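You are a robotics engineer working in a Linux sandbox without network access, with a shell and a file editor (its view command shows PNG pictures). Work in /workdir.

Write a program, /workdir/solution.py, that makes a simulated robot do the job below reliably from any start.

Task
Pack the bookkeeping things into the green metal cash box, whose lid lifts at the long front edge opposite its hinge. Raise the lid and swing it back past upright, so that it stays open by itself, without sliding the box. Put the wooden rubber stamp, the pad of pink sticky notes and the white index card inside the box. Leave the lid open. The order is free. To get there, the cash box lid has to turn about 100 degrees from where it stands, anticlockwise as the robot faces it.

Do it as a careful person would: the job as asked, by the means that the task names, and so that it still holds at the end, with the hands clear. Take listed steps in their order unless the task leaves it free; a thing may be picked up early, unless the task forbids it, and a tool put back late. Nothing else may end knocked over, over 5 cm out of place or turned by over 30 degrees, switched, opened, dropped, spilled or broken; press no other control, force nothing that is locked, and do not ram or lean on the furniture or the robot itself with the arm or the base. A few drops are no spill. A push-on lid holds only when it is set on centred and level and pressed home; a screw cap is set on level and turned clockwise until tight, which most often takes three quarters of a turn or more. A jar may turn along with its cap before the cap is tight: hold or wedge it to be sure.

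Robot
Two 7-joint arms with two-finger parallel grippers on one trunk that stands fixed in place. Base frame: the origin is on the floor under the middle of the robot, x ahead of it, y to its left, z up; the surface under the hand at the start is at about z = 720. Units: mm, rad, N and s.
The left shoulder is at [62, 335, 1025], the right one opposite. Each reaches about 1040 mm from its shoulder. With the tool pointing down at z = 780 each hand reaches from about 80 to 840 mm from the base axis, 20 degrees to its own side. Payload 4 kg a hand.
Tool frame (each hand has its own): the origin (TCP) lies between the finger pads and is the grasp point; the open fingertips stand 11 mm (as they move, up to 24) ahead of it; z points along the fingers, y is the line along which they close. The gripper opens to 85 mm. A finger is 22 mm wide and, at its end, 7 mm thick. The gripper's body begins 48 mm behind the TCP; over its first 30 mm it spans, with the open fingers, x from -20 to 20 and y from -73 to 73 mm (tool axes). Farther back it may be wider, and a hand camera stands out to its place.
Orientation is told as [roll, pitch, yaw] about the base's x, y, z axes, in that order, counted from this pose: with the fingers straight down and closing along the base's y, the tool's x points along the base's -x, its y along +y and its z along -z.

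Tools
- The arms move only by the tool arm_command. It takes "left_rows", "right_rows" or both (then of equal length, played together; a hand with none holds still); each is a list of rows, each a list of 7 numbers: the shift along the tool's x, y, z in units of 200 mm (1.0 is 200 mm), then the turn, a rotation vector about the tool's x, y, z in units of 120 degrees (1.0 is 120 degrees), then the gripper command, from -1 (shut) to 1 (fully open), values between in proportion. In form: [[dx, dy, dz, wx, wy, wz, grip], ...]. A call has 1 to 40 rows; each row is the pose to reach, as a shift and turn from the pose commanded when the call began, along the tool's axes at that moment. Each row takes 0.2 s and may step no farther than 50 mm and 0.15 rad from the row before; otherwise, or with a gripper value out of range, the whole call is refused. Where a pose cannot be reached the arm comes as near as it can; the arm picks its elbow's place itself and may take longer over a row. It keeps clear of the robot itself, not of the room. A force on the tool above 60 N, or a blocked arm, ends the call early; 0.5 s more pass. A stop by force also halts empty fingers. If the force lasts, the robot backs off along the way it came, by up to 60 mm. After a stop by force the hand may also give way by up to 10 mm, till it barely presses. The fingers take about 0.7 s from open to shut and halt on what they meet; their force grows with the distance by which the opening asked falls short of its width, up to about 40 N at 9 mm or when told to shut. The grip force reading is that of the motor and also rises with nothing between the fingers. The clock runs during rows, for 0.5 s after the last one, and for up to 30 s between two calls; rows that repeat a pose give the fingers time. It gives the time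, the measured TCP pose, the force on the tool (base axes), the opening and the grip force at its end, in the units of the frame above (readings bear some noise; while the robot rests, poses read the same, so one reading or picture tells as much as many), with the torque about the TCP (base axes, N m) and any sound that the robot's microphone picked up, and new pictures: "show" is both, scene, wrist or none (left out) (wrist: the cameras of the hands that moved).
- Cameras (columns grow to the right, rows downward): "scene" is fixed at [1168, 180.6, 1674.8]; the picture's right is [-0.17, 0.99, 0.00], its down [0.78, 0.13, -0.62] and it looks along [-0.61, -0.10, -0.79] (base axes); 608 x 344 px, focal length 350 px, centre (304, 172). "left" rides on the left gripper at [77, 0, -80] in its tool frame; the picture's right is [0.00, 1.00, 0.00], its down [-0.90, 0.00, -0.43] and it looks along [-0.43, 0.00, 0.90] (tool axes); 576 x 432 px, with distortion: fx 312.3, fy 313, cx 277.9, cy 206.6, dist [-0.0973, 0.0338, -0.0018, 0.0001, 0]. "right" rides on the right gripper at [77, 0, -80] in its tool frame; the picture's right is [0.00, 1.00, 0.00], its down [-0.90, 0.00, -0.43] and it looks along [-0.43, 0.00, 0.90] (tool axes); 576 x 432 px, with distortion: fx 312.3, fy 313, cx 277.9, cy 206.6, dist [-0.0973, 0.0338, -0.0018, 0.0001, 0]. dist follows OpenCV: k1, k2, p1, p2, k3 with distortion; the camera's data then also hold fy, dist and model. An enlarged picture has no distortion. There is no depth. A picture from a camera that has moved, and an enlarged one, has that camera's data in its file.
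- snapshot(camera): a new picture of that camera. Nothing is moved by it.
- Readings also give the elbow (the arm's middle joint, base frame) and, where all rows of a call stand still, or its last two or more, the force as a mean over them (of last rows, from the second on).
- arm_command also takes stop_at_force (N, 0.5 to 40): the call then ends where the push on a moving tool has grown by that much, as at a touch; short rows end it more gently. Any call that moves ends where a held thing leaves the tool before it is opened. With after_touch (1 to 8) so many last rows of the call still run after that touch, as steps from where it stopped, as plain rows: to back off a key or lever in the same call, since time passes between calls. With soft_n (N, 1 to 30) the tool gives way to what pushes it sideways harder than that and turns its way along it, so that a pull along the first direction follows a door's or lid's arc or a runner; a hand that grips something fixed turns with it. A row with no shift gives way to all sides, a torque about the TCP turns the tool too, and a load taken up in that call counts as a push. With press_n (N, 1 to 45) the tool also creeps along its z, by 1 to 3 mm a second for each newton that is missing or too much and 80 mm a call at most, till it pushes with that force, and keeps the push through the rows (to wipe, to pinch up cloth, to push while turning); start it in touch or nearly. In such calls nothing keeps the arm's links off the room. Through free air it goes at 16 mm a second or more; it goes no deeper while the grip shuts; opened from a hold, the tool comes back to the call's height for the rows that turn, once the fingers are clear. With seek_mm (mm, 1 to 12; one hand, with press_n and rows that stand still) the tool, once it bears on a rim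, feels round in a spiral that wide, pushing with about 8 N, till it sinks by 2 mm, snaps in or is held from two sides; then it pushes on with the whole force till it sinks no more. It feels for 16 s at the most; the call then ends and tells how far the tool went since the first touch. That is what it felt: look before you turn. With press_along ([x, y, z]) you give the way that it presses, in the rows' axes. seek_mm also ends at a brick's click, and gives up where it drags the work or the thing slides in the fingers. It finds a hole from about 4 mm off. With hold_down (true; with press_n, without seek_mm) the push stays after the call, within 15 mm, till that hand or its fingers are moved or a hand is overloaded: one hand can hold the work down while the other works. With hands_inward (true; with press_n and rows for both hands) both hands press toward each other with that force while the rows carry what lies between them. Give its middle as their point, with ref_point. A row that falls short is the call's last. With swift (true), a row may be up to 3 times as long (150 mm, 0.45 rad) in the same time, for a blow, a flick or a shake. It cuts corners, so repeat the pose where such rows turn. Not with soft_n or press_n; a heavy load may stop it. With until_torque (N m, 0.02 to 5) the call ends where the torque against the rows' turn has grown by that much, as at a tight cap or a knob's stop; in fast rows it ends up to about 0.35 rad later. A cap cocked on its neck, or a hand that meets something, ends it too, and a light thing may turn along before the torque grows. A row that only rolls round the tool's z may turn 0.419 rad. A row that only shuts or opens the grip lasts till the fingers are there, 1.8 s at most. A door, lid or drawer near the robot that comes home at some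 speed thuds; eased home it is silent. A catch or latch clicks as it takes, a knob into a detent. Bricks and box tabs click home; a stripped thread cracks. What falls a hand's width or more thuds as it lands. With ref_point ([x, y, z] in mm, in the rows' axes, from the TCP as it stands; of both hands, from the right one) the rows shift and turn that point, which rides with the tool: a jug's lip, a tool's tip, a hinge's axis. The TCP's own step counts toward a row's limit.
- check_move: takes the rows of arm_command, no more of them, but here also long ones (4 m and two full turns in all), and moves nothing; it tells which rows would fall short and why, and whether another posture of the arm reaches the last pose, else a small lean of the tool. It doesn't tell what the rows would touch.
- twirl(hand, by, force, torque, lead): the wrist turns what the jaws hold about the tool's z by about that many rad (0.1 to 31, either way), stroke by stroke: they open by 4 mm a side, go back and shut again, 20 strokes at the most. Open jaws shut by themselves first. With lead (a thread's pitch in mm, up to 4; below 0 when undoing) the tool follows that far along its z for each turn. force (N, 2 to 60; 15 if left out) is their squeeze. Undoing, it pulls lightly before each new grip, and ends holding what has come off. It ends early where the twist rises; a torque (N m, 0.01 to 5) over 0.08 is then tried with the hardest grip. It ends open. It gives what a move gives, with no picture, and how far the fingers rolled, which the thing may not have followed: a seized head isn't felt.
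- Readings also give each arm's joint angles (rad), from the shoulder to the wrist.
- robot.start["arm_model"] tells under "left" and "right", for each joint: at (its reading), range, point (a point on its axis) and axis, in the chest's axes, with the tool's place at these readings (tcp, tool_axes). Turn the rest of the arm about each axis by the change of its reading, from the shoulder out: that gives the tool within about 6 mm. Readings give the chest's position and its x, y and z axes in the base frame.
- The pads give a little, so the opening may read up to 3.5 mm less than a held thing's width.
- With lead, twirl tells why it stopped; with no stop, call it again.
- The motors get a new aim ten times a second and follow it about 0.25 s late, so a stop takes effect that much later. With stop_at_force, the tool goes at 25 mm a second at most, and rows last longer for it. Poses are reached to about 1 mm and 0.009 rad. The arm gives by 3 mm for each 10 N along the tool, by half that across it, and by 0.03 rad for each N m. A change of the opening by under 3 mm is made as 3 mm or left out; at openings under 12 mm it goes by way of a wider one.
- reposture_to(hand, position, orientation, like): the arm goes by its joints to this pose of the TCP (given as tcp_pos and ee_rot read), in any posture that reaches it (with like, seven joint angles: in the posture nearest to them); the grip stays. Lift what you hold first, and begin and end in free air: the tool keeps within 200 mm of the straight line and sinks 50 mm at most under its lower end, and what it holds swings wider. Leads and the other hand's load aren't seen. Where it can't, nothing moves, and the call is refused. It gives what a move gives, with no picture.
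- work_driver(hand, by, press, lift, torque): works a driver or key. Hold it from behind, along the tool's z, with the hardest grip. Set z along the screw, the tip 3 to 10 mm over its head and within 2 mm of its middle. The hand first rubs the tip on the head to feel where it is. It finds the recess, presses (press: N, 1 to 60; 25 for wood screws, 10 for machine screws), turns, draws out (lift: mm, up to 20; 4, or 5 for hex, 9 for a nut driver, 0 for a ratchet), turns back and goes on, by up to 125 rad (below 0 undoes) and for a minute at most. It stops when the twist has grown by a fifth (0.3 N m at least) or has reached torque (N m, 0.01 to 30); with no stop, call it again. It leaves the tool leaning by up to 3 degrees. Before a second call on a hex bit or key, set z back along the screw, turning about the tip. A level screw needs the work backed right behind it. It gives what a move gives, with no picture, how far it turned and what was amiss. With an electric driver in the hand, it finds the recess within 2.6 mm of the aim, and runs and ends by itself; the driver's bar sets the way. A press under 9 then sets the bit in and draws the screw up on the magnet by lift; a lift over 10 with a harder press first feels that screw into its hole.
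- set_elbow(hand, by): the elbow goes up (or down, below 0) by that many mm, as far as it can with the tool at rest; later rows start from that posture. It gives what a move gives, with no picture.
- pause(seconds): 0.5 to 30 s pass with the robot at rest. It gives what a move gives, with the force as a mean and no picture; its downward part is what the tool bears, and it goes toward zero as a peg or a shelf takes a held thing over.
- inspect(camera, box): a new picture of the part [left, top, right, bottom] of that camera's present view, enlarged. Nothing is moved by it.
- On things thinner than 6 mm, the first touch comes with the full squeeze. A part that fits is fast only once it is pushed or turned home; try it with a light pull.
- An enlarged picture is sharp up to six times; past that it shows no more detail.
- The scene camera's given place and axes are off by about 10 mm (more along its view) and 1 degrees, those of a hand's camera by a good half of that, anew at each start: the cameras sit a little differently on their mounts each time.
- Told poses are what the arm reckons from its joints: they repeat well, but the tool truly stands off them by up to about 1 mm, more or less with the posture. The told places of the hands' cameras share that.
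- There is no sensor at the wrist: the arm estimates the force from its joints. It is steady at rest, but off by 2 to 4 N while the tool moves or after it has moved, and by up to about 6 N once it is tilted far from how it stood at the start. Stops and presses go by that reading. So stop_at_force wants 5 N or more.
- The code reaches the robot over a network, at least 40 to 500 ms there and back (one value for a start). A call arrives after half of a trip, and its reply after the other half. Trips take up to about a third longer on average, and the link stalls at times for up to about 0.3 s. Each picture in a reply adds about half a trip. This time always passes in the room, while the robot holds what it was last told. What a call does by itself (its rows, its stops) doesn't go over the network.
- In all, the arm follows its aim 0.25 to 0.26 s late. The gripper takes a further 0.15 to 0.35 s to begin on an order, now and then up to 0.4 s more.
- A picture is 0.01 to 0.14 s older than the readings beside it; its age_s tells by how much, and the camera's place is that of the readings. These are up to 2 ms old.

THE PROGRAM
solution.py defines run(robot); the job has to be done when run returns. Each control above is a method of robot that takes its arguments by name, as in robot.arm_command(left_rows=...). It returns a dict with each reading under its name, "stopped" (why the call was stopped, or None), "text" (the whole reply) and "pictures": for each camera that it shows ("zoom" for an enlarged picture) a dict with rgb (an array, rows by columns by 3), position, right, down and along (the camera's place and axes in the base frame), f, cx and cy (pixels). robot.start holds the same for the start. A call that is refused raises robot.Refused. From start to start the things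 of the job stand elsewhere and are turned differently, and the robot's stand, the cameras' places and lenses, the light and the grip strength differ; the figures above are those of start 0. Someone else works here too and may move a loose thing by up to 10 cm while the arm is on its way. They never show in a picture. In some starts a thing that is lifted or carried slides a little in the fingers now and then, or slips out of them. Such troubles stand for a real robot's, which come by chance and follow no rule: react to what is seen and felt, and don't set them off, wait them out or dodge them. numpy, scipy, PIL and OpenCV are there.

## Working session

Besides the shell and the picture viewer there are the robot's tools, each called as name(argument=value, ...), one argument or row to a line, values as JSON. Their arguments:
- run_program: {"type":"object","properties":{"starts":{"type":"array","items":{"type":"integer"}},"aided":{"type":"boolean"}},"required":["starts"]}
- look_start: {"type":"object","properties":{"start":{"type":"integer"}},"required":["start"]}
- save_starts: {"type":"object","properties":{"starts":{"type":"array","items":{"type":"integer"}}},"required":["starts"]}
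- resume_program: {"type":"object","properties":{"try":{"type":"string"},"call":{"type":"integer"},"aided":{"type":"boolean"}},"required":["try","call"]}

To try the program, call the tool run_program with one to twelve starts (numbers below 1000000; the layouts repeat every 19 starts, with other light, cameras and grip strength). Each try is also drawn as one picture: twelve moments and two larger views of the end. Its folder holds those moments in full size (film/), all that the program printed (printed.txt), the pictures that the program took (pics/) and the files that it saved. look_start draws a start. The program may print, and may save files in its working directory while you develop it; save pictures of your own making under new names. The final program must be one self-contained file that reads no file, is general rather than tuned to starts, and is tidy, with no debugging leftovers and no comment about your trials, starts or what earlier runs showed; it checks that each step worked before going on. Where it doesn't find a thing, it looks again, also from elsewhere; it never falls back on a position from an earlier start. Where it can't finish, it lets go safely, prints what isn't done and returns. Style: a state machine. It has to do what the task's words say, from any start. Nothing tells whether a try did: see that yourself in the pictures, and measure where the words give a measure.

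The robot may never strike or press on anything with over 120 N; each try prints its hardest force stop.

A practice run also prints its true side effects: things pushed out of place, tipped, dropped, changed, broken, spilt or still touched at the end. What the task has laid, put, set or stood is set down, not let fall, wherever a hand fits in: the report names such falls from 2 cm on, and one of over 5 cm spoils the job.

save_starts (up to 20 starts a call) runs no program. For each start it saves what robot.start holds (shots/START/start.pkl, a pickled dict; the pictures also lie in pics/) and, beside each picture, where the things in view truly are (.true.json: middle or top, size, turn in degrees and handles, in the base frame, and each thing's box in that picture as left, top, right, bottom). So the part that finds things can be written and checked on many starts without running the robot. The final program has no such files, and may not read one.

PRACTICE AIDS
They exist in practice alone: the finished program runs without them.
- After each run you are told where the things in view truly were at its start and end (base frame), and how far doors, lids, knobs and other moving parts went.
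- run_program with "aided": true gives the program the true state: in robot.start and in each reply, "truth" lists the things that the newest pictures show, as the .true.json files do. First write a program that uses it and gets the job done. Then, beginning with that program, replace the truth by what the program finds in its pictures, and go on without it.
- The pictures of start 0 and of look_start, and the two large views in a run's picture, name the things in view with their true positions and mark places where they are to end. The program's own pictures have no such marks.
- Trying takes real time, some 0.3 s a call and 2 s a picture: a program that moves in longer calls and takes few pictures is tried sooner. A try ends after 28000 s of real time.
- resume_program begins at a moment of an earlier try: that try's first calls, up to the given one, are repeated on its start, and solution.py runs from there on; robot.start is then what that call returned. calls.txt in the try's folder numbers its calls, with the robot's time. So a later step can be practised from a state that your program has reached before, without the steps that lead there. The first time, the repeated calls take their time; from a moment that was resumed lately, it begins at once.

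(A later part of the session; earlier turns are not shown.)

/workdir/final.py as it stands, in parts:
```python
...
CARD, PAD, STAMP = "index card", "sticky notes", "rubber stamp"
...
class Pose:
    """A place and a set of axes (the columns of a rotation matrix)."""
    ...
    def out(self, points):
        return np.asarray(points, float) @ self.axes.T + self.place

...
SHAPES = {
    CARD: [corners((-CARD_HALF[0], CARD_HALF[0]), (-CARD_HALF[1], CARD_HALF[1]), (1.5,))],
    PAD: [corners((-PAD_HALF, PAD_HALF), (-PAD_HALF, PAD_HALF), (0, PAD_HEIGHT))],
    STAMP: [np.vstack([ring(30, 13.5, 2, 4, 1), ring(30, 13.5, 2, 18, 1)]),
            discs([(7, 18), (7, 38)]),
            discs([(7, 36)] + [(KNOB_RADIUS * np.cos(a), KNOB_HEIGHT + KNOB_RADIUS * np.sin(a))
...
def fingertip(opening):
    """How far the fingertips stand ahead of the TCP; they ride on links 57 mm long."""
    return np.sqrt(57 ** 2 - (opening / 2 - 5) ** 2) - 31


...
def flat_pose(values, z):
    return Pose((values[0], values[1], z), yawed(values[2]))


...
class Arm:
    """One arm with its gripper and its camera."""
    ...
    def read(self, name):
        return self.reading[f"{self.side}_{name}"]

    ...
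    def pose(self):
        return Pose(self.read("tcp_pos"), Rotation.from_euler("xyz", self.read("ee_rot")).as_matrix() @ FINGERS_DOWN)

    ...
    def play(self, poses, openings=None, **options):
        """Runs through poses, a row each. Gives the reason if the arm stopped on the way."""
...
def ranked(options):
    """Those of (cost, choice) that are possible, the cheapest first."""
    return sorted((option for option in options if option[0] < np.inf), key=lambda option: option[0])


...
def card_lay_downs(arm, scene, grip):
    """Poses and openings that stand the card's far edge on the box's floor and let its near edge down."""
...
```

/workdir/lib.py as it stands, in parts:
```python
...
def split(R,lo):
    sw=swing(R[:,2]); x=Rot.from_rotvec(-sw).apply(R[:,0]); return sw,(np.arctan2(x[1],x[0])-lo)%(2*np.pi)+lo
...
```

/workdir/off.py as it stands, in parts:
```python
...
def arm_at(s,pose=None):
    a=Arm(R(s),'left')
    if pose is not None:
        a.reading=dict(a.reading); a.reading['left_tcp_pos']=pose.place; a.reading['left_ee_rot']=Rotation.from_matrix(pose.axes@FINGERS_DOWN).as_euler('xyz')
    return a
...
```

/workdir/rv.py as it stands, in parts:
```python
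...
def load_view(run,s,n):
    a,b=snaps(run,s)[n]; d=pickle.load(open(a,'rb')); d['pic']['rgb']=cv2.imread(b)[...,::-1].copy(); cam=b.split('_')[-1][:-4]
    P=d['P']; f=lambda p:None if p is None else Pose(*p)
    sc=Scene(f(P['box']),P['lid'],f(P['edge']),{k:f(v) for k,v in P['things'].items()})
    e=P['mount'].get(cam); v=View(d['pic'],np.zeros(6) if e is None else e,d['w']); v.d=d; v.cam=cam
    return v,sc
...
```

```bash
cd /workdir && cat src/p2_vision.py
```

```text
# ---------------------------------------------------------------- seeing

CAMERA_MOUNT = Pose((76.8, 0, -79.6), np.array([[0, -0.9035, -0.4286], [1, 0, 0], [0, -0.4286, 0.9035]]))
MOUNT_SPREAD = np.array([4, 4, 7, 0.009, 0.009, 0.009])
EDGE_STEP = {"green": 0.06, PAD: 0.017, STAMP: 0.1, CARD: 0.025, "dark": 0.2}
GLARE = 247
STAMP_LABEL = 14.0
LEAST_AND_MOST_AREA = {PAD: (2200, 10000), STAMP: (800, 5000), CARD: (3500, 14000)}


def nudge(error):
    return Pose(error[:3], turned(error[3:]))


class View:
    """A picture, freed of distortion, with its camera's pose and the part that the fingers hide."""

    def __init__(self, picture, mount_error=np.zeros(6), opening=None):
        self.focal = np.array([picture["f"], picture.get("fy", picture["f"])], float)
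        self.centre = np.array([picture["cx"], picture["cy"]], float)
        self.rgb = np.ascontiguousarray(picture["rgb"])
        if picture.get("dist") is not None:
            matrix = np.vstack([np.c_[np.diag(self.focal), self.centre], UP])
            self.rgb = cv2.undistort(self.rgb, matrix, np.array(picture["dist"], float))
        told = Pose(picture["position"], np.array([picture["right"], picture["down"], picture["along"]], float).T)
        self.camera = told * nudge(mount_error)
        self.tool = told * CAMERA_MOUNT.inverse()
        self.clear = np.zeros(self.rgb.shape[:2], bool)
        self.clear[3:-3, 3:-3] = True
        if opening is not None:
            self.hide([self.tool.out(part) for part in finger_shape(opening)], 4)

    def pixels(self, points):
        seen = self.camera.into(points)
        return seen[..., :2] / np.maximum(seen[..., 2:], 5) * self.focal + self.centre

    def on_level(self, pixels, z):
        flat = (np.asarray(pixels, float) - self.centre) / self.focal
        rays = np.concatenate([flat, np.ones_like(flat[..., :1])], -1) @ self.camera.axes.T
        return self.camera.place + rays * (z - self.camera.place[2]) / np.minimum(rays[..., 2:], -1e-3)

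    def scale(self, point):
        """Pixels per mm at a point."""
        return self.focal[0] / max(self.camera.into(point)[2], 5)

    def silhouette(self, parts):
        mask = np.zeros(self.clear.shape, np.uint8)
        for part in parts:
            hull = cv2.convexHull(np.clip(self.pixels(part), -4000, 4000).astype(np.float32))
            cv2.fillConvexPoly(mask, np.round(hull * 8).astype(np.int32), 1, shift=3)
        return mask > 0

    def hide(self, parts, margin=2):
        hidden = cv2.dilate(self.silhouette(parts).astype(np.uint8), np.ones((2 * margin + 1,) * 2))
        self.clear &= hidden == 0

    def sample(self, image, pixels, outside=None):
        mode = "nearest" if outside is None else "constant"
        return map_coordinates(image.astype(np.float32), [pixels[..., 1], pixels[..., 0]],
                               order=1, mode=mode, cval=outside or 0)

    def shows(self, pixels):
        return self.sample(self.clear, pixels, outside=0) > 0.99

    @cached_property
    def cues(self):
        """Images that are high on each thing. They are ratios of colours, so shade leaves them alone."""
        smooth = cv2.GaussianBlur(self.rgb.astype(np.float32), (0, 0), 0.8)
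        red, green, blue = np.log(smooth + 12).transpose(2, 0, 1)
        greenness = green - (red + blue) / 2
        return {"green": greenness, "dark": -smooth.max(2) / 100, PAD: np.minimum(red - green, -2 * greenness) / 2,
                STAMP: red - blue, CARD: blue}

    @cached_property
    def masks(self):
        """Pixels of each thing's colour, judged against the tint of the bright table."""
        cues = self.cues
        brightness = -cues["dark"]
        brightest, clipped = np.percentile(brightness, 97), brightness > 2.52
        pale = (brightness > 0.6 * brightest) & ~clipped & (np.abs(cues["green"]) < 0.07) & (cues[STAMP] < 0.45)
        tint = {name: np.median(cue[pale]) if pale.sum() > 2000 else 0.0 for name, cue in cues.items()}
        pink = cues[PAD] > np.maximum(tint[PAD] + np.where(clipped, 0.012, 0.045), 0.004)
        white = (cues[STAMP] < tint[STAMP] + 0.15) & (cues["green"] < tint["green"] + 0.1) \
            & (cues[PAD] < max(tint[PAD], 0) + 0.04)
        masks = {"green": (cues["green"] > tint["green"] + 0.16) & (cues[STAMP] < tint[STAMP] + 0.35),
                 PAD: pink & (cues[STAMP] < tint[STAMP] + 0.3) & (brightness > 0.7),
                 STAMP: (cues[STAMP] > tint[STAMP] + 0.27) & (cues["green"] < 0.12) & (brightness > 0.4),
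                 CARD: white & (brightness > 0.5 * brightest) | (self.rgb.min(2) > 235)}
        return {name: cv2.morphologyEx(mask.astype(np.uint8), cv2.MORPH_OPEN, np.ones((3, 3))) > 0
                for name, mask in masks.items()}

    def blobs(self, name, z, least, most):
        """Patches of a thing's colour whose area, at height z, lies between two sizes: (mask, middle)."""
        gap = max(3, int(STAMP_LABEL * self.scale(self.on_level(self.centre, z))) | 1) if name == STAMP else 3
        closed = cv2.morphologyEx((self.masks[name] & self.clear).astype(np.uint8), cv2.MORPH_CLOSE,
                                  cv2.getStructuringElement(cv2.MORPH_ELLIPSE, (gap, gap)))
        count, labels, stats, middles = cv2.connectedComponentsWithStats(closed)
        for label in sorted(range(1, count), key=lambda k: -stats[k, cv2.CC_STAT_AREA]):
            middle = self.on_level(middles[label], z)
            if least < stats[label, cv2.CC_STAT_AREA] / self.scale(middle) ** 2 < most and in_workspace(middle):
                yield labels == label, middle


def in_workspace(point):
    return 230 < point[0] < 1000 and -520 < point[1] < 620


def find_edges(view, cue, pixels, normals, reach):
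    """Along each outward normal, the offset and the height of the cue's steepest drop."""
    offsets = np.arange(-reach - 1, reach + 1.01, 0.5)
    profile = view.sample(view.cues[cue], pixels[:, None] + normals[:, None] * offsets[:, None])
    drop, offsets = profile[:, :-4] - profile[:, 4:], offsets[2:-2]
    best = np.clip((drop * (1 - 0.5 * np.abs(offsets) / reach)).argmax(1), 1, len(offsets) - 2)
    before, peak, after = (drop[np.arange(len(best)), best + k] for k in (-1, 0, 1))
    between = np.clip((after - before) / np.maximum(2 * (2 * peak - before - after), 1e-6), -1, 1)
    return offsets[best] + between / 2, peak


def outline(view, parts):
    """Samples of a shape's outline, as weights on its corner points, and their outward normals."""
    pixels = [view.pixels(part).astype(np.float32) for part in parts]
    hulls = [cv2.convexHull(points, returnPoints=False)[:, 0] for points in pixels]
    firsts = np.cumsum([0] + [len(part) for part in parts])
    weights, normals = [], []
    for index, (points, hull) in enumerate(zip(pixels, hulls)):
        sides = points[np.roll(hull, -1)] - points[hull]
        lengths = np.linalg.norm(sides, axis=1) + 1e-6
        ends = np.cumsum(lengths)
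        count = int(np.clip(ends[-1] / 4, 12, 140))
        for distance in (np.arange(count) + 0.5) * ends[-1] / count:
            side = np.searchsorted(ends, distance)
            rest = (ends[side] - distance) / lengths[side]
            spot = tuple(map(float, points[hull[side]] + sides[side] * (1 - rest)))
            if any(cv2.pointPolygonTest(pixels[k][hulls[k]], spot, True) > -0.5
                   for k in range(len(parts)) if k != index):
                continue
            row = np.zeros(firsts[-1])
            row[firsts[index] + hull[side]] += rest
            row[firsts[index] + hull[(side + 1) % len(hull)]] += 1 - rest
            weights.append(row)
            normals.append((sides[side, 1] / lengths[side], -sides[side, 0] / lengths[side]))
    return np.array(weights).reshape(-1, firsts[-1]), np.array(normals).reshape(-1, 2)


def descend(project, values, guess, spread, normals, offsets, tolerance):
    """One robust least-squares step that moves projected points by offsets along their normals."""
    here = project(values)
    slopes = np.array([((project(values + step) - here) * normals).sum(1) / 0.02
                       for step in np.diag(spread * 0.02)]).T
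    drift, step = (values - guess) / spread, np.zeros(len(values))
    for _ in range(4):
        weights = 0.3 / (1 + ((offsets - slopes @ step) / tolerance) ** 2)
        step = np.linalg.solve(slopes.T * weights @ slopes + np.eye(len(values)), slopes.T @ (weights * offsets) - drift)
    return values + step * spread


def fit_shape(view, cue, shape, guess, spread, reach=12):
    """Fits shape(values) to the edges in a view.

    Gives the values, the share of the visible outline that lies on an edge, and the share that is visible.
    Where glare drowns an edge, the outline counts as not visible.
    """
    values = guess = np.array(guess, float)
    support = visible = 0.0
    for width in (reach, reach, reach * 0.7, reach / 2, reach / 3, 3, 3):
        width = max(3, round(width))
        weights, normals = outline(view, shape(values))
        pixels = weights @ view.pixels(np.vstack(shape(values)))
        shown = view.shows(pixels)
        offsets, heights = find_edges(view, cue, pixels, normals, width)
        good = shown & (heights > EDGE_STEP[cue]) & view.shows(pixels + normals * offsets[:, None])
        if good.sum() < 8:
            return values, 0.0, 0.0
        shown &= good | (view.sample(view.rgb.min(2), pixels + 3 * normals) < GLARE)
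        support, visible = (good & (np.abs(offsets) < 2)).sum() / shown.sum(), shown.mean()
        values = descend(lambda v: weights[good] @ view.pixels(np.vstack(shape(v))), values, guess,
                         np.array(spread, float), normals[good], offsets[good], width / 3)
    return values, support, visible


def fit_mount(picture, opening):
    """The error of a hand camera's pose on its mount, from where it sees its own fingers; or None."""
    view = View(picture)
    half, tip = opening / 2, fingertip(opening)
    lines = [((-6, half, tip + 0.2), (6, half, tip + 0.2), (0, 0, 1)),
             ((-10.8, half, tip - 32), (-10.8, half, tip - 6), (-1, 0, 0)),
             ((9, half + 1.5, tip - 0.5), (9, half + 6, tip - 0.5), (0, 0, 1)),
             ((6.5, half + 13.5, tip - 32), (6.5, half + 13.5, tip - 15), (0, 1, 0))]
    points, ahead, outside = [], [], []
    for (start, end, out), side in itertools.product(lines, (-1, 1)):
        run = np.linspace(start, end, 10) * (1, side, 1)
        points.append(run)
        ahead.append(run + unit(run[-1] - run[0]))
        outside.append(run + np.multiply(out, (1, side, 1)))
    points, ahead, outside = (view.tool.out(np.vstack(group)) for group in (points, ahead, outside))
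    told = view.camera

    def project(error, what=points):
        seen = (told * nudge(error)).into(what)
        return seen[:, :2] / seen[:, 2:] * view.focal + view.centre

    error = np.zeros(6)
    normals = (project(error, ahead) - project(error))[:, ::-1] * (1, -1)
    normals *= np.sign((normals * (project(error, outside) - project(error))).sum(1, keepdims=True))
    normals /= np.linalg.norm(normals, axis=1, keepdims=True)
    sideways = np.arange(-16, 16.1, 1.3)
    shifts = corners(sideways, sideways, np.arange(-24, 24.1, 3))
    seen = told.into(points) - shifts[:, None]
    pixels = seen[..., :2] / seen[..., 2:] * view.focal + view.centre
    dark = view.cues["dark"]
    contrast = view.sample(dark, pixels - 4 * normals) - view.sample(dark, pixels + 4 * normals)
    error[:3] = shifts[np.clip(contrast, -0.7, 0.7).sum(1).argmax()]
    for width in (6, 5, 4, 3, 3):
        offsets, heights = find_edges(view, "dark", project(error), normals, width)
        good = heights > EDGE_STEP["dark"]
        error = descend(lambda e: project(e)[good], error, np.zeros(6), MOUNT_SPREAD,
                        normals[good], offsets[good], width / 4)
    on_edge = (good & (np.abs(offsets) < 1.5)).reshape(len(lines), 2, -1).mean(2)
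    return error if on_edge.mean(0).min() > 0.6 else None


def flat_pose(values, z):
    return Pose((values[0], values[1], z), yawed(values[2]))


def overlap(view, mask, parts):
    drawn = view.silhouette(parts) & view.clear
    return (drawn & mask).sum() / max((drawn | mask).sum(), 1)


def fit_blob(view, cue, blob, middle, shapes, yaws):
    """Lays each shape over a patch at each yaw, and fits the likeliest.

    Gives (quality, index of the shape, values) for the best.
    """
    best = (0.0, 0, None)
    reach = np.clip(np.sqrt(blob.sum()) / 6, 4, 25)
    for index, shape in enumerate(shapes):
        trials = []
        for yaw in yaws:
            values = np.array([middle[0], middle[1], yaw])
            rows, columns = np.nonzero((view.silhouette(shape(values)) & view.clear)[::2, ::2])
            if len(rows):
                values[:2] += (middle - view.on_level((2 * columns.mean(), 2 * rows.mean()), middle[2]))[:2]
                trials.append(values)
        for values in sorted(trials, key=lambda trial: -overlap(view, blob, shape(trial)))[:3]:
            values, support, visible = fit_shape(view, cue, shape, values, (30, 30, 0.5), reach)
            quality = min(support, overlap(view, blob, shape(values)), visible + 0.25)
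            best = max(best, (quality, index, values), key=lambda result: result[0])
    return best


def track_box(view, box, lid_angle):
    """Fits a box that is about where it was: (quality, pose). What lies in an open box counts as green."""
    def shape(values):
        return box_shape(flat_pose(values, TABLE), lid_angle)

    def fit(reach):
        values, support, _ = fit_shape(view, "green", shape, (*box.place[:2], yaw_of(box)), (10, 10, 0.1), reach)
        pose = flat_pose(values, TABLE)
        green = (view.masks["green"] | view.silhouette([pose.out(RIM_SHAPE)] if lid_angle else [])) & view.clear
        return min(support + 0.25, overlap(view, green, shape(values))), pose

    return max(map(fit, (12, 30 * view.scale(box.place))), key=lambda result: result[0])


def see_lid(view, box):
    """The lid's angle, from the side. It falls shut or stays open, and then green fills the space above the box."""
    space = view.silhouette(box_shape(box, LID_OPEN)) & ~view.silhouette(box_shape(box, 0.0)) & view.clear
    return LID_OPEN if (space & view.masks["green"]).sum() > space.sum() / 2 else 0.0


def see_box(view):
    """The box's pose and its lid's angle; or None. Its front has the tab, or else faces the robot."""
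    def shape_with(lid_angle):
        return lambda values: box_shape(flat_pose(values, TABLE), lid_angle)

    def sign_of_front(values):
        *others, tab = shapes[0](values)
        shown = (view.silhouette([tab]) & ~view.silhouette(others) & blob).sum()
        return shown / view.scale(middle) ** 2 + 150 * np.cos(values[2])

    lid_angles = (0.0, LID_OPEN)
    shapes = [shape_with(angle) for angle in lid_angles]
    for blob, middle in view.blobs("green", TABLE + 70, 12000, 150000):
        quality, index, values = fit_blob(view, "green", blob, middle, shapes, radians(np.arange(0, 360, 15)))
        if quality > 0.4:
            if index == 0:
                values = max(values, values + (0, 0, np.pi), key=sign_of_front)
            return track_box(view, flat_pose(values, TABLE), lid_angles[index])[1], lid_angles[index]
    return None


def see_solid(view, name, z):
    """Poses of patches that fit the pad or the stamp resting at height z: [(quality, pose)]."""
    def shape_in(rest):
        return lambda values: [(flat_pose(values, z) * rest).out(part) for part in SHAPES[name]]

    shapes = [shape_in(rest) for rest in RESTS[name]]
    height, span = (8, 90) if name == PAD else (30, 360)
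    found = []
    for blob, middle in itertools.islice(view.blobs(name, z + height, *LEAST_AND_MOST_AREA[name]), 5):
        quality, index, values = fit_blob(view, name, blob, middle, shapes, radians(np.arange(0, span, 20)))
        if quality > 0.6:
            found.append((quality, flat_pose(values, z) * RESTS[name][index]))
    return sorted(found, key=lambda result: -result[0])


class Map:
    """A view redrawn as seen from straight above, over a square of a level plane."""

    def __init__(self, view, middle, half, step):
        ticks = np.arange(-half, half + 1, step)
        self.view = view
        self.points = middle + np.stack([*np.meshgrid(ticks, ticks), np.zeros((len(ticks),) * 2)], -1)
        self.pixels = view.pixels(self.points)
        self.shown = cv2.erode(view.shows(self.pixels).astype(np.uint8), np.ones((3, 3))) > 0

    def draw(self, image):
        return self.view.sample(image, self.pixels)

    def slopes(self, cue):
        image = self.draw(self.view.cues[cue])
        return [cv2.Sobel(image, cv2.CV_32F, *axis) / 4 * self.shown for axis in ((1, 0), (0, 1))]


def see_card(view, near, half, z):
    """Poses of card-sized bright rectangles in a square round a point: [(quality, pose)]."""
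    step = max(2.5, 1.2 / view.scale(at_height(near, z)))
    plan = Map(view, at_height(near, z + 1.5), half + 75, step)
    slope_x, slope_y = plan.slopes(CARD)
    size = 2 * int(78 / step) + 1
    score, yaw_at = np.zeros(plan.shown.shape, np.float32), np.zeros(plan.shown.shape)
    for yaw in radians(np.arange(0, 180, 3)):
        axes = yawed(yaw)[:2, :2]
        total = 0
        for axis in (0, 1):
            across, along = (slope_x * axes[0, k] + slope_y * axes[1, k] for k in (axis, 1 - axis))
            for sign in (-1, 1):
                edge = np.clip((-sign * across - np.abs(along)) / 0.05, 0, 1).astype(np.float32)
                ends = [sign * CARD_HALF[axis] * axes[:, axis] + end * CARD_HALF[1 - axis] * axes[:, 1 - axis]
                        for end in (-1, 1)]
                line = np.zeros((size, size), np.float32)
                cv2.line(line, *(tuple(np.round(end / step + size // 2).astype(int).tolist()) for end in ends), 1)
                total = total + cv2.filter2D(edge, -1, line / line.sum(), borderType=cv2.BORDER_CONSTANT)
        yaw_at[total > score] = yaw
        score = np.maximum(score, total)
    found = []
    for _ in range(3):
        cell = np.unravel_index(score.argmax(), score.shape)
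        spot = plan.points[cell]
        if score[cell] < 1:
            break
        score[np.linalg.norm(plan.points - spot, axis=-1) < 30] = 0
        values, support, visible = fit_shape(view, CARD, lambda v: [flat_pose(v, z).out(SHAPES[CARD][0])],
                                             (*spot[:2], yaw_at[cell]), (10, 10, 0.1), 5)
        pose = flat_pose(values, z)
        face = view.silhouette([pose.out(SHAPES[CARD][0] * (0.92, 0.88, 1))]) & view.clear
        white = (face & view.masks[CARD]).sum() / max(face.sum(), 1)
        quality = min(support, visible + 0.1, white)
        if quality > 0.6 and in_workspace(pose.place):
            found.append((quality, pose))
    return sorted(found, key=lambda result: -result[0])


def track_held_card(view, card):
    """The pose of a card that may have slid or turned in its own plane; or None."""
    def shape(values):
        return [(card * flat_pose(values, 0)).out(SHAPES[CARD][0])]

    values, support, visible = fit_shape(view, CARD, shape, (0, 0, 0), (15, 15, 0.3), 20)
    return card * flat_pose(values, 0) if support > 0.6 and visible > 0.5 else None


def see_thing(view, name, near, half, z=TABLE):
    """Where a thing that rests at height z may be within about half of a point, the likeliest first."""
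    found = see_card(view, near, half, z) if name == CARD else see_solid(view, name, z)
    doubt = [np.linalg.norm(level(pose.place - near)) / half / 5 - quality for quality, pose in found]
    return [found[k][1] for k in np.argsort(doubt)]


def see_colour_in_box(view, name, box):
    """A rough pose for a thing that leans or is partly covered, if its colour shows within the rim."""
    within = view.silhouette([box.out(RIM_SHAPE)])
    least, most = LEAST_AND_MOST_AREA[name]
    for blob, middle in view.blobs(name, TABLE + 15, least / 2, most):
        if (blob & within).sum() > (0.97 if name == CARD else 0.65) * blob.sum():
            return Pose(at_height(middle, TABLE), box.axes)
    return None


def is_bare(view, spot, half):
    """Whether a square of the view shows nothing but table."""
    plan = Map(view, at_height(spot, TABLE), half, 3)
    plain = plan.shown & (plan.draw(view.masks[CARD]) > 0.5) & (np.hypot(*plan.slopes(CARD)) < 0.15)
    return plain.mean() > 0.99


def see_table_edge(view, near):
    """The table's edge on the left arm's side as a pose on it with x pointing outward; or None."""
    plan = Map(view, at_height(near, TABLE), 330, 2.5)
    slope_x, slope_y = plan.slopes("dark")
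    strength = np.hypot(slope_x, slope_y)
    strong = (strength > 0.35) & (plan.draw(view.cues["green"]) < 0.15)
    points, directions = plan.points[strong], np.arctan2(slope_y, slope_x)[strong]
    most, guess = 0, None
    for outward in radians(np.arange(70, 180, 1.0)):
        offsets = points[np.cos(directions - outward) > 0.95] @ heading(outward)
        counts, bins = np.histogram(offsets - near @ heading(outward), np.arange(-100, 400, 2.0))
        counts = counts[1:] + counts[:-1]
        if counts.max() > most:
            most, guess = counts.max(), (outward, bins[counts.argmax() + 1])
    if most < 70:
        return None
    edge = Pose(at_height(near, TABLE) + heading(guess[0]) * guess[1], yawed(guess[0]))
    for reach in (6, 3):
        line = edge.out(np.outer(np.arange(-250, 251, 4), (0, 1, 0)))
        pixels = view.pixels(line)
        normals = view.pixels(line - edge.axes[:, 0]) - pixels
        normals /= np.linalg.norm(normals, axis=1, keepdims=True)
        offsets, heights = find_edges(view, "dark", pixels, normals, reach)
        good = view.shows(pixels) & (heights > EDGE_STEP["dark"])
        if good.sum() < 30:
            return None
        spots = view.on_level((pixels + normals * offsets[:, None])[good], TABLE)
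        dx, dy, x, y = cv2.fitLine(spots[:, :2].astype(np.float32), cv2.DIST_WELSCH, 1.0, 0.01, 0.001)[:, 0]
        outward = np.array([dy, -dx, 0.0]) * np.sign(np.dot((dy, -dx, 0), edge.axes[:, 0]))
        edge = Pose((x, y, TABLE), yawed(bearing(outward)))
        edge = edge.shifted(edge.axes[:, 1] * edge.into(near)[1])
    return edge
```

```bash
cd /workdir && python3 lg.py 029 43 218 238 q | cut -c1-420; grep "#228 check\|#258 check" runs/029_start43/log.txt; echo; python3 lg.py 029 44 66 135
```

```text
 #218 arm_ l n=8 stop_at [566.9,226.6,787.2] F [-0.3,-0.2,0.3] w 60.5 0.0 q [0.25,0.78,0.09,1.59,-0.09,0.77,1.04]
 #219 arm_ l n=3 [567.3,226.3,788.1] F [-0.6,-0.6,1.2] w 31.2 32.7 q [0.25,0.78,0.09,1.59,-0.08,0.77,1.04]
 #220 arm_ l n=3 [567,226.7,803.5] F [-0.1,-0.4,0.9] w 31.2 32.7 q [0.25,0.76,0.09,1.58,-0.08,0.81,1.04]
STATE set_down stamp 
 carry stamp len 339 z 56.0 56.0 53.0 inside 37.0 twist [-67 -137.] cpu 0.1
 #222 arm_ l n=14 [390.7,-59.3,800.9] F [-0.1,0.2,0.7] w 31.2 32.7 q [0.73,0.77,-0.21,1.59,0.2,0.8,1.36]
 #224 arm_ r n=3 [521.6,-500.9,970] F [-2.9,4.2,1.9] w 84.8 0.0 q [-1.24,1.27,-1.06,1.13,-0.18,1.58,1.89]
 #225 snap right  T:stamp [392,-58,772],135,0
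 track_box (0.6,[550.9,-217,720,45.4],105.0)
 #226 arm_ r n=23 [570.1,-225.9,1019.4] F [0.5,0.6,0.5] w 84.8 0.1 q [-0.34,0.82,-1.23,1.2,0.76,1.6,3.02]
 #227 snap right 
 track_box (0.51,[517.2,-188.1,720,-134.3],105.0)
 #228 check stop right hand would fall short: row 12,13,14,15,16,17,18,19,20,21,22,23,24 (row 12: the arm would meet the other arm; short by 8.0 mm and 0.14 rad; no clear posture reaches the last pose from here)
TROUBLE set_down there is no free way for the right hand
STATE recover stamp 
 #229 paus l n=0 [391.1,-58.9,801.1] F [0,-1.4,0.1] w 31.2 33.0 q [0.73,0.77,-0.21,1.59,0.2,0.8,1.36]
 #230 arm_ l n=3 [391.5,-58.6,831.1] F [-0.4,0.2,-0.1] w 31.2 32.4 q [0.72,0.72,-0.23,1.57,0.19,0.87,1.37]
 #231 check stop right hand would fall short: row 12,13,14,15,16,17,18,19,20,21,22,23,24 (row 12: the arm would meet the other arm; short by 9.0 mm and 0.157 rad; no clear posture reaches the last pose from here)
TROUBLE recover there is no free way for the right hand
STATE recover stamp 
 #232 paus l n=0 [391.4,-58.6,831.4] F [-0.1,0.1,0.4] w 31.2 33.3 q [0.72,0.72,-0.23,1.57,0.19,0.87,1.37]
 #233 arm_ l n=3 [391.2,-58.2,861.7] F [0.7,-0.6,-0.3] w 31.2 33.0 q [0.71,0.68,-0.24,1.54,0.18,0.95,1.38]
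 #234 check stop right hand would fall short: row 12,13,14,15,16,17,18,19,20,21,22,23,24 (row 12: the arm would meet the other arm; short by 12.0 mm and 0.227 rad; no clear posture reaches the last pose from here)
TROUBLE recover there is no free way for the right hand
STATE recover stamp 
 #235 paus l n=0 [391.2,-58.4,861] F [0.6,-0.7,-0.3] w 31.2 32.9 q [0.71,0.68,-0.24,1.54,0.18,0.94,1.38]
 #236 arm_ l n=3 [391.2,-58.4,891.3] F [0.9,-2,-0.1] w 31.2 32.9 q [0.72,0.64,-0.22,1.5,0.15,1.02,1.4]
 #237 check stop right hand would fall short: row 11,12,13,14,15,16,17,18,19,20,21,22,23,24 (row 11: the arm would meet the other arm; short by 10.0 mm and 0.175 rad; no clear posture reaches the last pose from here)
TROUBLE recover there is no free way for the right hand
STATE recover stamp 
 #238 paus l n=0 [390.9,-58.2,890.9] F [1.3,-1.8,0] w 31.2 32.5 q [0.72,0.63,-0.22,1.51,0.15,1.02,1.4]
STATE put_back stamp 
 carry stamp len 337 z 143.0 143.0 108.0 inside 37.0 twist [-137 -68.] cpu 0.0
  #228 check stop right hand would fall short: row 12, 13, 14, 15, 16, 17, 18, 19, 20, 21, 22, 23, 24 (row 12: the arm would meet the other arm; short by 8.0 mm and 0.14 rad; no clear posture reaches the last pose from here)
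  #258 check stop right hand would fall short: row 13, 14, 15, 16, 17, 18, 19, 20, 21, 22, 23, 24 (row 13: joint 6 at its end (1 is at the shoulder); short by 14.0 mm and 0.227 rad; no clear posture reaches the last pose from here)

 #66 arm_ l n=3 [591.5,140.9,781.9] F [-1.9,0.1,-1.3] w 85.2 0.1
 #67 arm_ l n=1 [591.3,142.3,766.6] F [-0.6,0.5,0.6] w 85.2 0.0
 #68 arm_ l n=8 stop_at [590.8,142.1,736] F [1.4,0.9,2.3] w 85.2 0.0
 #69 arm_ l n=3 [591.3,141.6,736.5] F [0.9,1.1,1.8] w 76.0 32.8
 #70 arm_ l n=3 [590.9,141.8,752.6] F [-1.3,0.5,-1.2] w 76.0 32.8
STATE set_down pad 
 carry pad len 284 z 21.0 21.0 21.0 inside 62.0 twist [7 -135.] cpu 0.3
 #72 arm_ l n=33 [406.4,-74,753] F [1,0.1,-0.4] w 76.0 32.6
 #73 snap right  T:pad [407,-73,741],44,0
 track_box (0.95,[550,-217.5,720,42.4],105.0)
 carry pad len 267 z 21.0 76.0 36.0 inside 84.0 twist [-135 -135.] cpu 0.4
 #75 arm_ l n=10 [542.5,-180.1,780.6] F [2.2,-1,0.7] w 64.8 1.5 stopped in row 10 (left hand): the held thing left the tool
TROUBLE set_down the left arm stopped: stopped in row 10 (left hand): the held thing left the tool
STATE recover pad 
 #76 paus l n=0 [542.7,-180.1,780.8] F [1.8,-0.1,0.7] w 0.0 25.9
 #77 arm_ l n=5 [541.9,-180.1,870.4] F [0.1,0.4,0.1] w 0.0 26.2
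 #78 snap right  T:pad [550,-188,729],46,0
 track_box (0.9,[554.5,-222.4,720,45.9],105.0)
STATE check pad 
 #80 arm_ l n=11 [506.7,-141.9,839.9] F [1,0.2,-1.3] w 85.2 0.0
 #81 snap left 
 see_solid pad [(0.99,[551.8,-189,724,46.4],1.0)]
STATE locate card 
 #82 snap scene 
 see_card [(0.95,[739.1,299.7,720,65 ],1.0),(0.7,[419.9,-112.4,720,32.8],1.0),(0.62,[372.6,-97.5,720,135.1],1.0)]
 #84 arm_ l n=22 [687.6,302.6,839.5] F [1,0.7,-2.3] w 85.2 0.1
 #85 arm_ l n=1 [685.6,302.6,837.8] F [2.5,0.9,-1.3] w 85.2 0.0
 #86 snap left 
 see_card [(1,[739.5,298,720,64 ],1.0)]
 see_table_edge [698.7 338.6 720 135.2]
STATE slide_card card 
 #88 arm_ l n=3 [759.6,285.1,798.7] F [0.7,0.7,1] w 85.2 0.0
 #89 snap left 
 see_card [(1,[738.9,297.9,720,64 ],1.0)]
 #90 arm_ l n=3 [759.8,284.4,799.2] F [0.7,1.3,1.2] w 16.0 0.1
 #91 arm_ l n=2 [759.6,285.5,756.7] F [-0.3,-1.3,0.1] w 16.0 0.1
 #92 arm_ l n=13 stop_at [759.6,285,748.3] F [0.2,-1.7,1.1] w 16.0 0.5 stopped in row 9 (left hand): the force on the tool changed by as much as was asked; the commanded pose now lies on the rows line,as far along as the tool got
 #93 arm_ l n=16 press_n [734.8,312.6,747.8] F [5.6,-4.8,15.8] w 16.8 2.1
 #94 arm_ l n=6 [728.4,316.5,782.9] F [0.4,-0.2,-2.4] w 16.0 0.2
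 #96 arm_ l n=7 [657.2,327.7,839.5] F [-0.5,-0.1,0.4] w 85.2 0.0
 #97 snap left  T:card [708,326,721],65,0
 see_card [(0.99,[710.3,327,720,65 ],1.0)]
 see_table_edge [698.4 338.8 720 135.1]
STATE pinch_card card 
 #99 arm_ l n=14 [501.4,266.9,1004.9] F [1.6,-0.1,-1.4] w 85.2 0.1
 #100 arm_ l n=1 [501.2,264.8,1004.3] F [1.1,0.2,-1] w 85.2 0.0
 #101 repo l n=0 [601.7,430.7,999.8] F [1.7,1.8,-3.2] w 85.2 0.1
 #103 arm_ l n=3 [601.7,430.5,999.9] F [1.7,1.8,-3.2] w 30.0 0.1
 #104 arm_ l n=5 [627.8,430.9,841.4] F [-0.2,0.3,-1.6] w 30.0 0.0
 #105 arm_ l n=3 [628,432.3,722.9] F [0.9,1.7,-1.6] w 30.0 0.1
 #106 arm_ l n=21 stop_at [693.6,385.1,720.3] F [0.2,2.6,-2.7] w 30.0 0.0
 #107 arm_ l n=3 [694.1,385.2,722.1] F [-0.7,2.9,-0.7] w 2.4 26.5
 #108 arm_ l n=3 [694,385.6,742.9] F [0.2,3.4,-3.2] w 2.4 26.0
 #109 arm_ l n=5 [735.6,343.3,801.3] F [-0.7,0.6,-2] w 2.4 27.2
STATE lay_card card 
 carry card len 538 z 61.0 61.0 59.0 inside 71.0 twist [-125 -135.] cpu 0.0
 #111 arm_ l n=18 [422.5,-89.1,820.9] F [1,0.6,-1.9] w 2.4 26.7
 #112 snap right  T:card [409,-132,780],50,62
 track_box (0.87,[554.2,-221,720,44.5],105.0)
 carry card len 318 z 60.0 104.0 104.0 inside 122.0 twist [-135 -135.] cpu 0.2
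 #114 arm_ l n=17 [605.6,-218.1,853.2] F [-1.3,2,-2.6] w 2.4 26.9
 #115 snap right  T:card [605,-273,822],56,38
 track_held_card [-3 -5.2 -0 3.3]
 #116 arm_ l n=1 [605.9,-216.1,866.8] F [-0.7,0.6,-4.1] w 2.4 27.3
 #117 arm_ l n=14 stop_at [606.4,-216.9,799.7] F [0.9,0.9,-1.7] w 2.4 27.3
 #118 arm_ l n=13 [587.6,-197.4,784.3] F [2.2,0.5,-2.4] w 70.0 0.0
 #119 arm_ l n=4 [575.4,-184.3,812.4] F [1.1,0.3,-3] w 70.0 0.0
 #120 arm_ l n=4 [574.4,-184.5,879.3] F [0.5,-0.3,-4.5] w 70.0 0.1
 #122 arm_ l n=25 [601.8,265.8,1004.1] F [1.8,0.6,-1.4] w 84.8 0.0
 #123 repo l n=0 [501.5,265.2,1005.4] F [0.9,-0.2,-1.5] w 84.8 0.0
STATE check card 
 #125 arm_ l n=24 [567.5,-230.3,836.4] F [1.9,-0.3,-0.4] w 84.8 0.0
 #126 arm_ l n=1 [567.9,-231.6,839.5] F [1.1,1.4,-2.5] w 84.8 0.0
 #127 snap left  T:card [608,-264,725],50,0
 see_card [(1,[610.7,-264.7,724,50.2],1.0)]
STATE locate stamp 
 #129 arm_ l n=22 [664,62.7,877.3] F [0.8,-0.1,-3.2] w 84.8 0.1
 #130 arm_ l n=1 [664.4,61.2,879.7] F [-0.2,-0.5,-3.4] w 84.8 0.0
 #131 snap left 
 see_solid stamp [(0.96,[714.7,42.4,720,19.9],1.0)]
STATE grasp stamp 
 #133 arm_ l n=4 [700.7,57,875.4] F [-2.3,-2.2,-0.5] w 84.8 0.0
 #134 snap left 
 see_solid stamp [(0.97,[715.4,41.3,720,20.1],1.0)]
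```

```bash
cd /workdir && cat off.py rv.py ed.py; python3 rv.py 2 029:43:225,227 029:44:115,127
```

```text
from rv import *
class R:
    def __init__(s,n): s.start=pickle.load(open(f'/workdir/shots/{n%19}/start.pkl','rb'))
def arm_at(s,pose=None):
    a=Arm(R(s),'left')
    if pose is not None:
        a.reading=dict(a.reading); a.reading['left_tcp_pos']=pose.place; a.reading['left_ee_rot']=Rotation.from_matrix(pose.axes@FINGERS_DOWN).as_euler('xyz')
    return a
def show(p): return np.r_[p.place,np.degrees(yaw_of(p))]
import glob,os,pickle,time,sys
exec(''.join(open(f'/workdir/src/{n}.py').read()+'\n' for n in('p1_base','p2_vision','p3_arm','p4_plans')))
from pm import mont,lab
np.set_printoptions(precision=1,suppress=True,linewidth=220)
def snaps(run,s):
    d=f'/workdir/runs/{run}_start{s}'
    pk=sorted(glob.glob(d+'/v*.pkl'),key=lambda f:int(os.path.basename(f)[1:-4])); pn=sorted((f for f in glob.glob(d+'/pics/*.png') if not os.path.basename(f).startswith('000')),key=lambda f:int(os.path.basename(f).split('_')[0]))
    return {int(os.path.basename(a)[1:-4]):(a,b) for a,b in zip(pk,pn)}
def load_view(run,s,n):
    a,b=snaps(run,s)[n]; d=pickle.load(open(a,'rb')); d['pic']['rgb']=cv2.imread(b)[...,::-1].copy(); cam=b.split('_')[-1][:-4]
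    P=d['P']; f=lambda p:None if p is None else Pose(*p)
    sc=Scene(f(P['box']),P['lid'],f(P['edge']),{k:f(v) for k,v in P['things'].items()})
    e=P['mount'].get(cam); v=View(d['pic'],np.zeros(6) if e is None else e,d['w']); v.d=d; v.cam=cam
    return v,sc
def draw(v,parts,im=None,col=(255,0,0)):
    im=v.rgb.copy() if im is None else im
    w,n=outline(v,parts)
    for p in w@v.pixels(np.vstack(parts)): cv2.circle(im,tuple(np.round(p).astype(int).tolist()),1,col,-1)
    return im
if __name__=='__main__' and sys.argv[0].endswith('rv.py'):
    cols=int(sys.argv[1]); ims=[]
    for a in sys.argv[2:]:
        run,s,ns=a.split(':')
        for n in ns.split(','): ims.append(lab(load_view(run,s,int(n))[0].rgb,f'{s}#{n}'))
    mont(ims,cols,'a',min(1,1800/cols/576))
V,A,P,J,B,D='src/p2_vision.py','src/p3_arm.py','src/p4_plans.py','src/p5_job.py','src/p1_base.py','src/dev.py'
def sub(f,a,b):
    s=open(f).read(); assert s.count(a)==1,(f,s.count(a),a); open(f,'w').write(s.replace(a,b))
```

View /workdir/view/a.png

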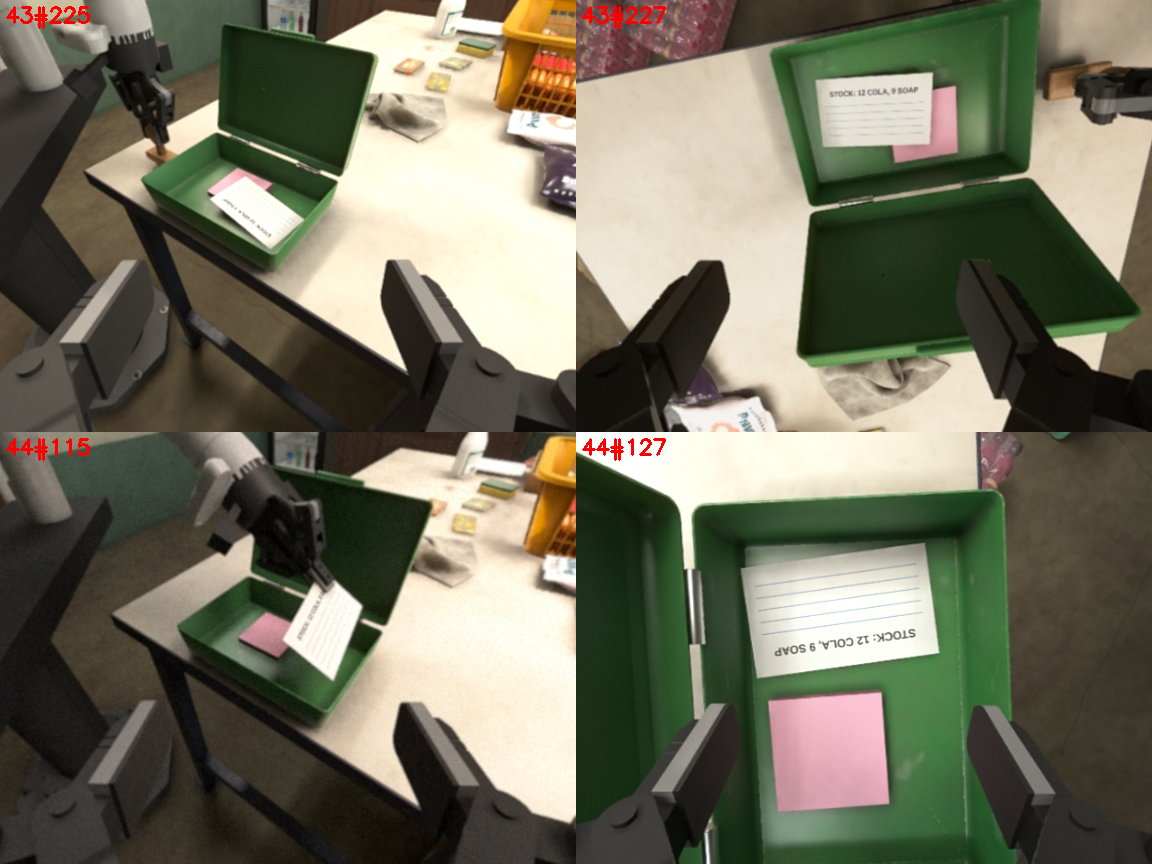

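```bash
cd /workdir && cat > t24.py <<'EOF'
from off import *
import re
rows=[]
for d in sorted(glob.glob('/workdir/runs/02[0-9]_start*')):
    run,s=re.match(r'.*/(\d+)_start(\d+)',d).groups()
    try: L=open(d+'/log.txt').read().split('\n')
    except: continue
    for i,l in enumerate(L):
        if 'track_held_card' in l and 'None' not in l:
            n=int(re.match(r'  #(\d+)',L[i-1])[1])
            try: v,sc=load_view(run,s,n)
            except Exception as e: continue
            g=[float(x) for x in re.findall(r'-?\d+\.?\d*',l.split('track_held_card')[1])]
            grip=Pose(*v.d['P']['grip'])*flat_pose((g[0],g[1],radians(g[3])),0)
            arm=arm_at(int(s),Pose(*v.d['P']['left']))
            opts=ranked(card_lay_downs(arm,sc,grip))
            if not opts: print(run,s,'none'); continue
            c,steps=opts[0]; t=steps[0][0]; card=t*grip
            pts=card.out(SHAPES[CARD][0]); 
            m=[x for x in L[i:i+4] if 'stop_at' in x]
            print(run,s,'cost',round(c,1),'tilt',round(np.degrees(np.arcsin(-t.axes[2,2]))),'centre',round(card.place[2]-724),'corners',np.sort(pts[:,2]-724).round(),'off',grip.place[[0,2]].round(),'tipz',round(steps[-1][0].out((0,-np.sign(t.axes[2,1])*35,fingertip(70)))[2]-724), 'touchz',round(t.place[2]), m[0].split('[')[1].split(']')[0].split(',')[2] if m else '')
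EOF
python3 t24.py
```

```text
020 20 cost 48.9 tilt 50 centre 53 corners [  4.   8. 100. 104.] off [-5. 53.] tipz 24 touchz 818  818.6
020 21 cost 45.0 tilt 50 centre 51 corners [  3.   3. 100. 101.] off [-0. 54.] tipz 24 touchz 818  817.9
020 22 cost 45.5 tilt 50 centre 52 corners [  3.   5. 100. 102.] off [-2. 60.] tipz 24 touchz 822  822.0
020 23 cost 49.3 tilt 38 centre 29 corners [ 3. 11. 50. 57.] off [36. 43.] tipz 24 touchz 781  781.6
020 25 cost 45.3 tilt 44 centre 29 corners [ 3.  5. 56. 58.] off [41. 43.] tipz 24 touchz 784  782.9
020 26 cost 61.9 tilt 50 centre 59 corners [  3.  38.  80. 116.] off [-2. 68.] tipz 24 touchz 836  835.0
020 27 cost 36.3 tilt 38 centre 28 corners [ 3.  9. 50. 56.] off [-42.  47.] tipz 14 touchz 783  783.3
020 28 cost 48.6 tilt 38 centre 29 corners [ 3. 10. 50. 56.] off [34. 47.] tipz 24 touchz 783  782.3
020 29 cost 45.6 tilt 38 centre 27 corners [ 3.  6. 50. 53.] off [-2. 56.] tipz 24 touchz 787  786.4
020 30 cost 34.6 tilt 38 centre 26 corners [ 3.  5. 50. 52.] off [-40.  43.] tipz 14 touchz 778  776.8
021 31 cost 60.7 tilt 50 centre 59 corners [  4.  36.  83. 116.] off [-2. 54.] tipz 24 touchz 825  825.9
021 32 cost 28.2 tilt 38 centre 27 corners [ 3.  6. 50. 53.] off [ 1. 47.] tipz 14 touchz 781  779.9
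021 34 cost 50.3 tilt 50 centre 53 corners [  3.   8. 100. 105.] off [ 1. 57.] tipz 24 touchz 822  821.5
021 35 cost 60.5 tilt 50 centre 59 corners [  4.  36.  84. 116.] off [-2. 53.] tipz 24 touchz 825  823.9
021 36 cost 48.6 tilt 50 centre 50 corners [ 3. 47. 55. 98.] off [-13.  50.] tipz 14 touchz 814  814.0
022 37 cost 68.8 tilt 44 centre 53 corners [  3.  22.  85. 104.] off [-3. 51.] tipz 24 touchz 814  813.8
022 38 cost 64.8 tilt 50 centre 57 corners [  3.  43.  73. 114.] off [ 1. 50.] tipz 24 touchz 821  820.6
023 38 cost 62.7 tilt 50 centre 57 corners [  3.  43.  73. 113.] off [-6. 52.] tipz 24 touchz 822  821.6Traceback (most recent call last):
  File "/workdir/t24.py", line 10, in <module>
    n=int(re.match(r'  #(\d+)',L[i-1])[1])
          ~~~~~~~~~~~~~~~~~~~~~~~~~~~~^^^
TypeError: 'NoneType' object is not subscriptable
```

```bash
cd /workdir && sed -i 's/            n=int(re.match(r.  #(\\d+).,L\[i-1\])\[1\])/            mm=re.match(r"  #(\\d+)",L[i-1])\n            if not mm: continue\n            n=int(mm[1])/; s/02\[0-9\]_start/02[4-9]_start/' t24.py && sed -i "s/'off',grip.place/'swing',round(np.degrees(wrapped(bearing(t.axes[:,2])-yaw_of(sc.box)+np.pi\/2))),'square',round(np.degrees(wrapped(np.arctan2(grip.axes[0,0],grip.axes[2,0]),np.pi\/2))),'off',grip.place/" t24.py && python3 t24.py; ls runs/029_start44/film
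```

```text
028 32 cost 27.4 tilt 38 centre 26 corners [ 3.  6. 49. 52.] swing 0 square -2 off [ 5. 48.] tipz 14 touchz 781  781.0
028 36 cost 45.4 tilt 50 centre 47 corners [ 3. 38. 57. 92.] swing 10 square 21 off [-15.  48.] tipz 14 touchz 808  808.2
028 39 cost 49.9 tilt 50 centre 53 corners [  3.   9. 100. 105.] swing 5 square 5 off [-7. 53.] tipz 24 touchz 819  818.5
028 40 cost 43.4 tilt 50 centre 51 corners [  4.   4. 100. 101.] swing 1 square 1 off [ 2. 53.] tipz 24 touchz 817  816.1
028 41 cost 45.3 tilt 50 centre 51 corners [  3.   5. 100. 102.] swing 0 square -2 off [-2. 56.] tipz 24 touchz 819  819.2
028 42 cost 33.6 tilt 44 centre 33 corners [ 3. 12. 56. 64.] swing 0 square -6 off [26. 47.] tipz 14 touchz 791  791.7
029 43 cost 57.9 tilt 50 centre 59 corners [  4.  33.  87. 116.] swing 20 square 30 off [-2. 57.] tipz 24 touchz 828  827.5
029 44 cost 57.2 tilt 44 centre 38 corners [ 3. 23. 54. 74.] swing 0 square -13 off [41. 52.] tipz 24 touchz 799  799.7
029 45 cost 48.0 tilt 38 centre 28 corners [ 3. 10. 49. 56.] swing 0 square -5 off [32. 45.] tipz 24 touchz 782  780.9
00_0s.png
01_20s.png
02_45s.png
03_66s.png
04_95s.png
05_114s.png
06_145s.png
07_168s.png
08_218s.png
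09_257s.png
10_323s.png
11_367s.png
```

```bash
cd /workdir && sed -n 112,122p runs/029_start44/calls.txt | cut -c1-250; cat > t25.py <<'EOF'
from off import *
v,sc=load_view('029',44,115)
grip=Pose(*v.d['P']['grip'])*flat_pose((-3,-5.2,radians(3.3)),0)
L=open('runs/029_start44/log.txt').read()
print([l for l in L.split('\n') if 'track_held' in l])
print(Pose(*v.d['P']['grip']).place, np.round(Pose(*v.d['P']['grip']).axes,2))
EOF
python3 t25.py; grep -n "track_held_card" src/dev.py | cut -c1-200
```

```text
112 241.8 s snapshot
113 242.9 s check_move
114 247.4 s arm_command
115 247.9 s snapshot
116 249.5 s arm_command
117 253.3 s arm_command
118 256.8 s arm_command
119 258.6 s arm_command
120 260.3 s arm_command
121 260.8 s check_move
122 266.7 s arm_command
['      track_held_card  [-3.  -5.2 -0.   3.3]']
[38.6  2.2 46.4] [[-1.   0.2  0. ]
 [-0.   0.  -1. ]
 [-0.2 -1.   0. ]]
54:        elif name == 'track_held_card': out = None if r is None else _show(a[1].inverse() * r)
59:for _n in 'fit_mount see_card see_solid track_box see_table_edge track_held_card see_colour_in_box'.split(): _wrap_see(_n)
```

```bash
cd /workdir && cat > t25.py <<'EOF'
from off import *
v,sc=load_view('029',44,115)
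grip=Pose(*v.d['P']['grip'])*flat_pose((-3,-5.2,radians(3.3)),0)
arm=arm_at(44,Pose(*v.d['P']['left']))
c,steps=ranked(card_lay_downs(arm,sc,grip))[0]
src=open('final.py').read()+'''
STEPS=%r
def run(robot):
    robot.start['arm_model'] = {'left': {'point': [0, [62, 335, 0]]}, 'right': {'point': [0, [62, -335, 0]]}}
    robot.start.setdefault('chest position', [0, 0, 1024.8])
    left=Arm(robot,'left'); left.asked_opening=0
    steps=[(Pose(p,np.array(a)),o) for p,a,o in STEPS]
    def snap(k):
        o=robot.snapshot(camera='right')
        print(k,left.pose.place.round(),left.read('opening'),[(t['centre'],t.get('yaw'),t.get('tilt')) for t in o['truth'] if t['name'].startswith('index')])
    snap(0)
    for k in range(0,13,2):
        left.play(*zip(*steps[k:k+2])); snap(k)
''' % [(p.place.tolist(),p.axes.tolist(),float(o)) for p,o in steps]
open('solution.py','w').write(src)
EOF
python3 t25.py
```

```text
(no output)
```

resume_program(
  try="029_start44",
  call=117,
  aided=true,
)

```text
start 44: the program ran to its end; ended at 269 s after 15 calls; force stops 0; side effects: notes was dropped, not set down; sticky notes was let fall 6 cm into its place; picture: runs/030_start44/film.png
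truly, at the start (base frame, mm): cash box lid middle [554.0, -224.0, 796.0], turned to -0.0 degrees (shut 0.0, open 105.0); rubber stamp middle [713.0, 42.0, 759.0], turned -160.0 degrees; sticky notes middle [590.0, 185.0, 725.0], turned -171.0 degrees; index card middle [738.0, 298.0, 721.0], turned 64.0 degrees; cash box middle [555.0, -223.0, 746.0], turned -45.0 degrees
truly, at the end (base frame, mm): cash box lid middle [647.0, -131.0, 854.0], turned to 105.0 degrees (shut 0.0, open 105.0); rubber stamp middle [713.0, 42.0, 759.0], turned -160.0 degrees; cash box top [555.0, -223.0, 724.0], turned -45.0 degrees; sticky notes middle [550.0, -188.0, 729.0], turned 46.0 degrees; index card middle [608.0, -263.0, 725.0], turned 49.0 degrees; cash box middle [555.0, -223.0, 746.0], turned -45.0 degrees; dust rag middle [935.0, 23.0, 733.0], its own corners [[917.0, 7.0, 723.0], [848.0, 121.0, 724.0], [1075.0, 68.0, 724.0], [921.0, -103.0, 723.0]], 61% lying open
truly, parts that move: cash box lid turns from 0 (shut) to 105 (open) degrees: -0 at the start, -0 to 105 on the way, 105 at the end
0 [ 607. -217.  799.] 2.4 [([604.0, -269.0, 765.0], 55.0, 44)]
0 [ 605. -214.  799.] 5.6 [([608.0, -263.0, 725.0], 49.0, 0)]
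2 [ 601. -210.  797.] 17.6 [([608.0, -263.0, 725.0], 49.0, 0)]
4 [ 597. -207.  795.] 29.6 [([608.0, -263.0, 725.0], 49.0, 0)]
6 [ 594. -204.  793.] 41.6 [([608.0, -263.0, 725.0], 49.0, 0)]
8 [ 590. -201.  790.] 52.4 [([608.0, -263.0, 725.0], 49.0, 0)]
10 [ 589. -199.  787.] 64.4 [([608.0, -263.0, 725.0], 49.0, 0)]
12 [ 587. -197.  786.] 70.4 [([608.0, -263.0, 725.0], 49.0, 0)]
```

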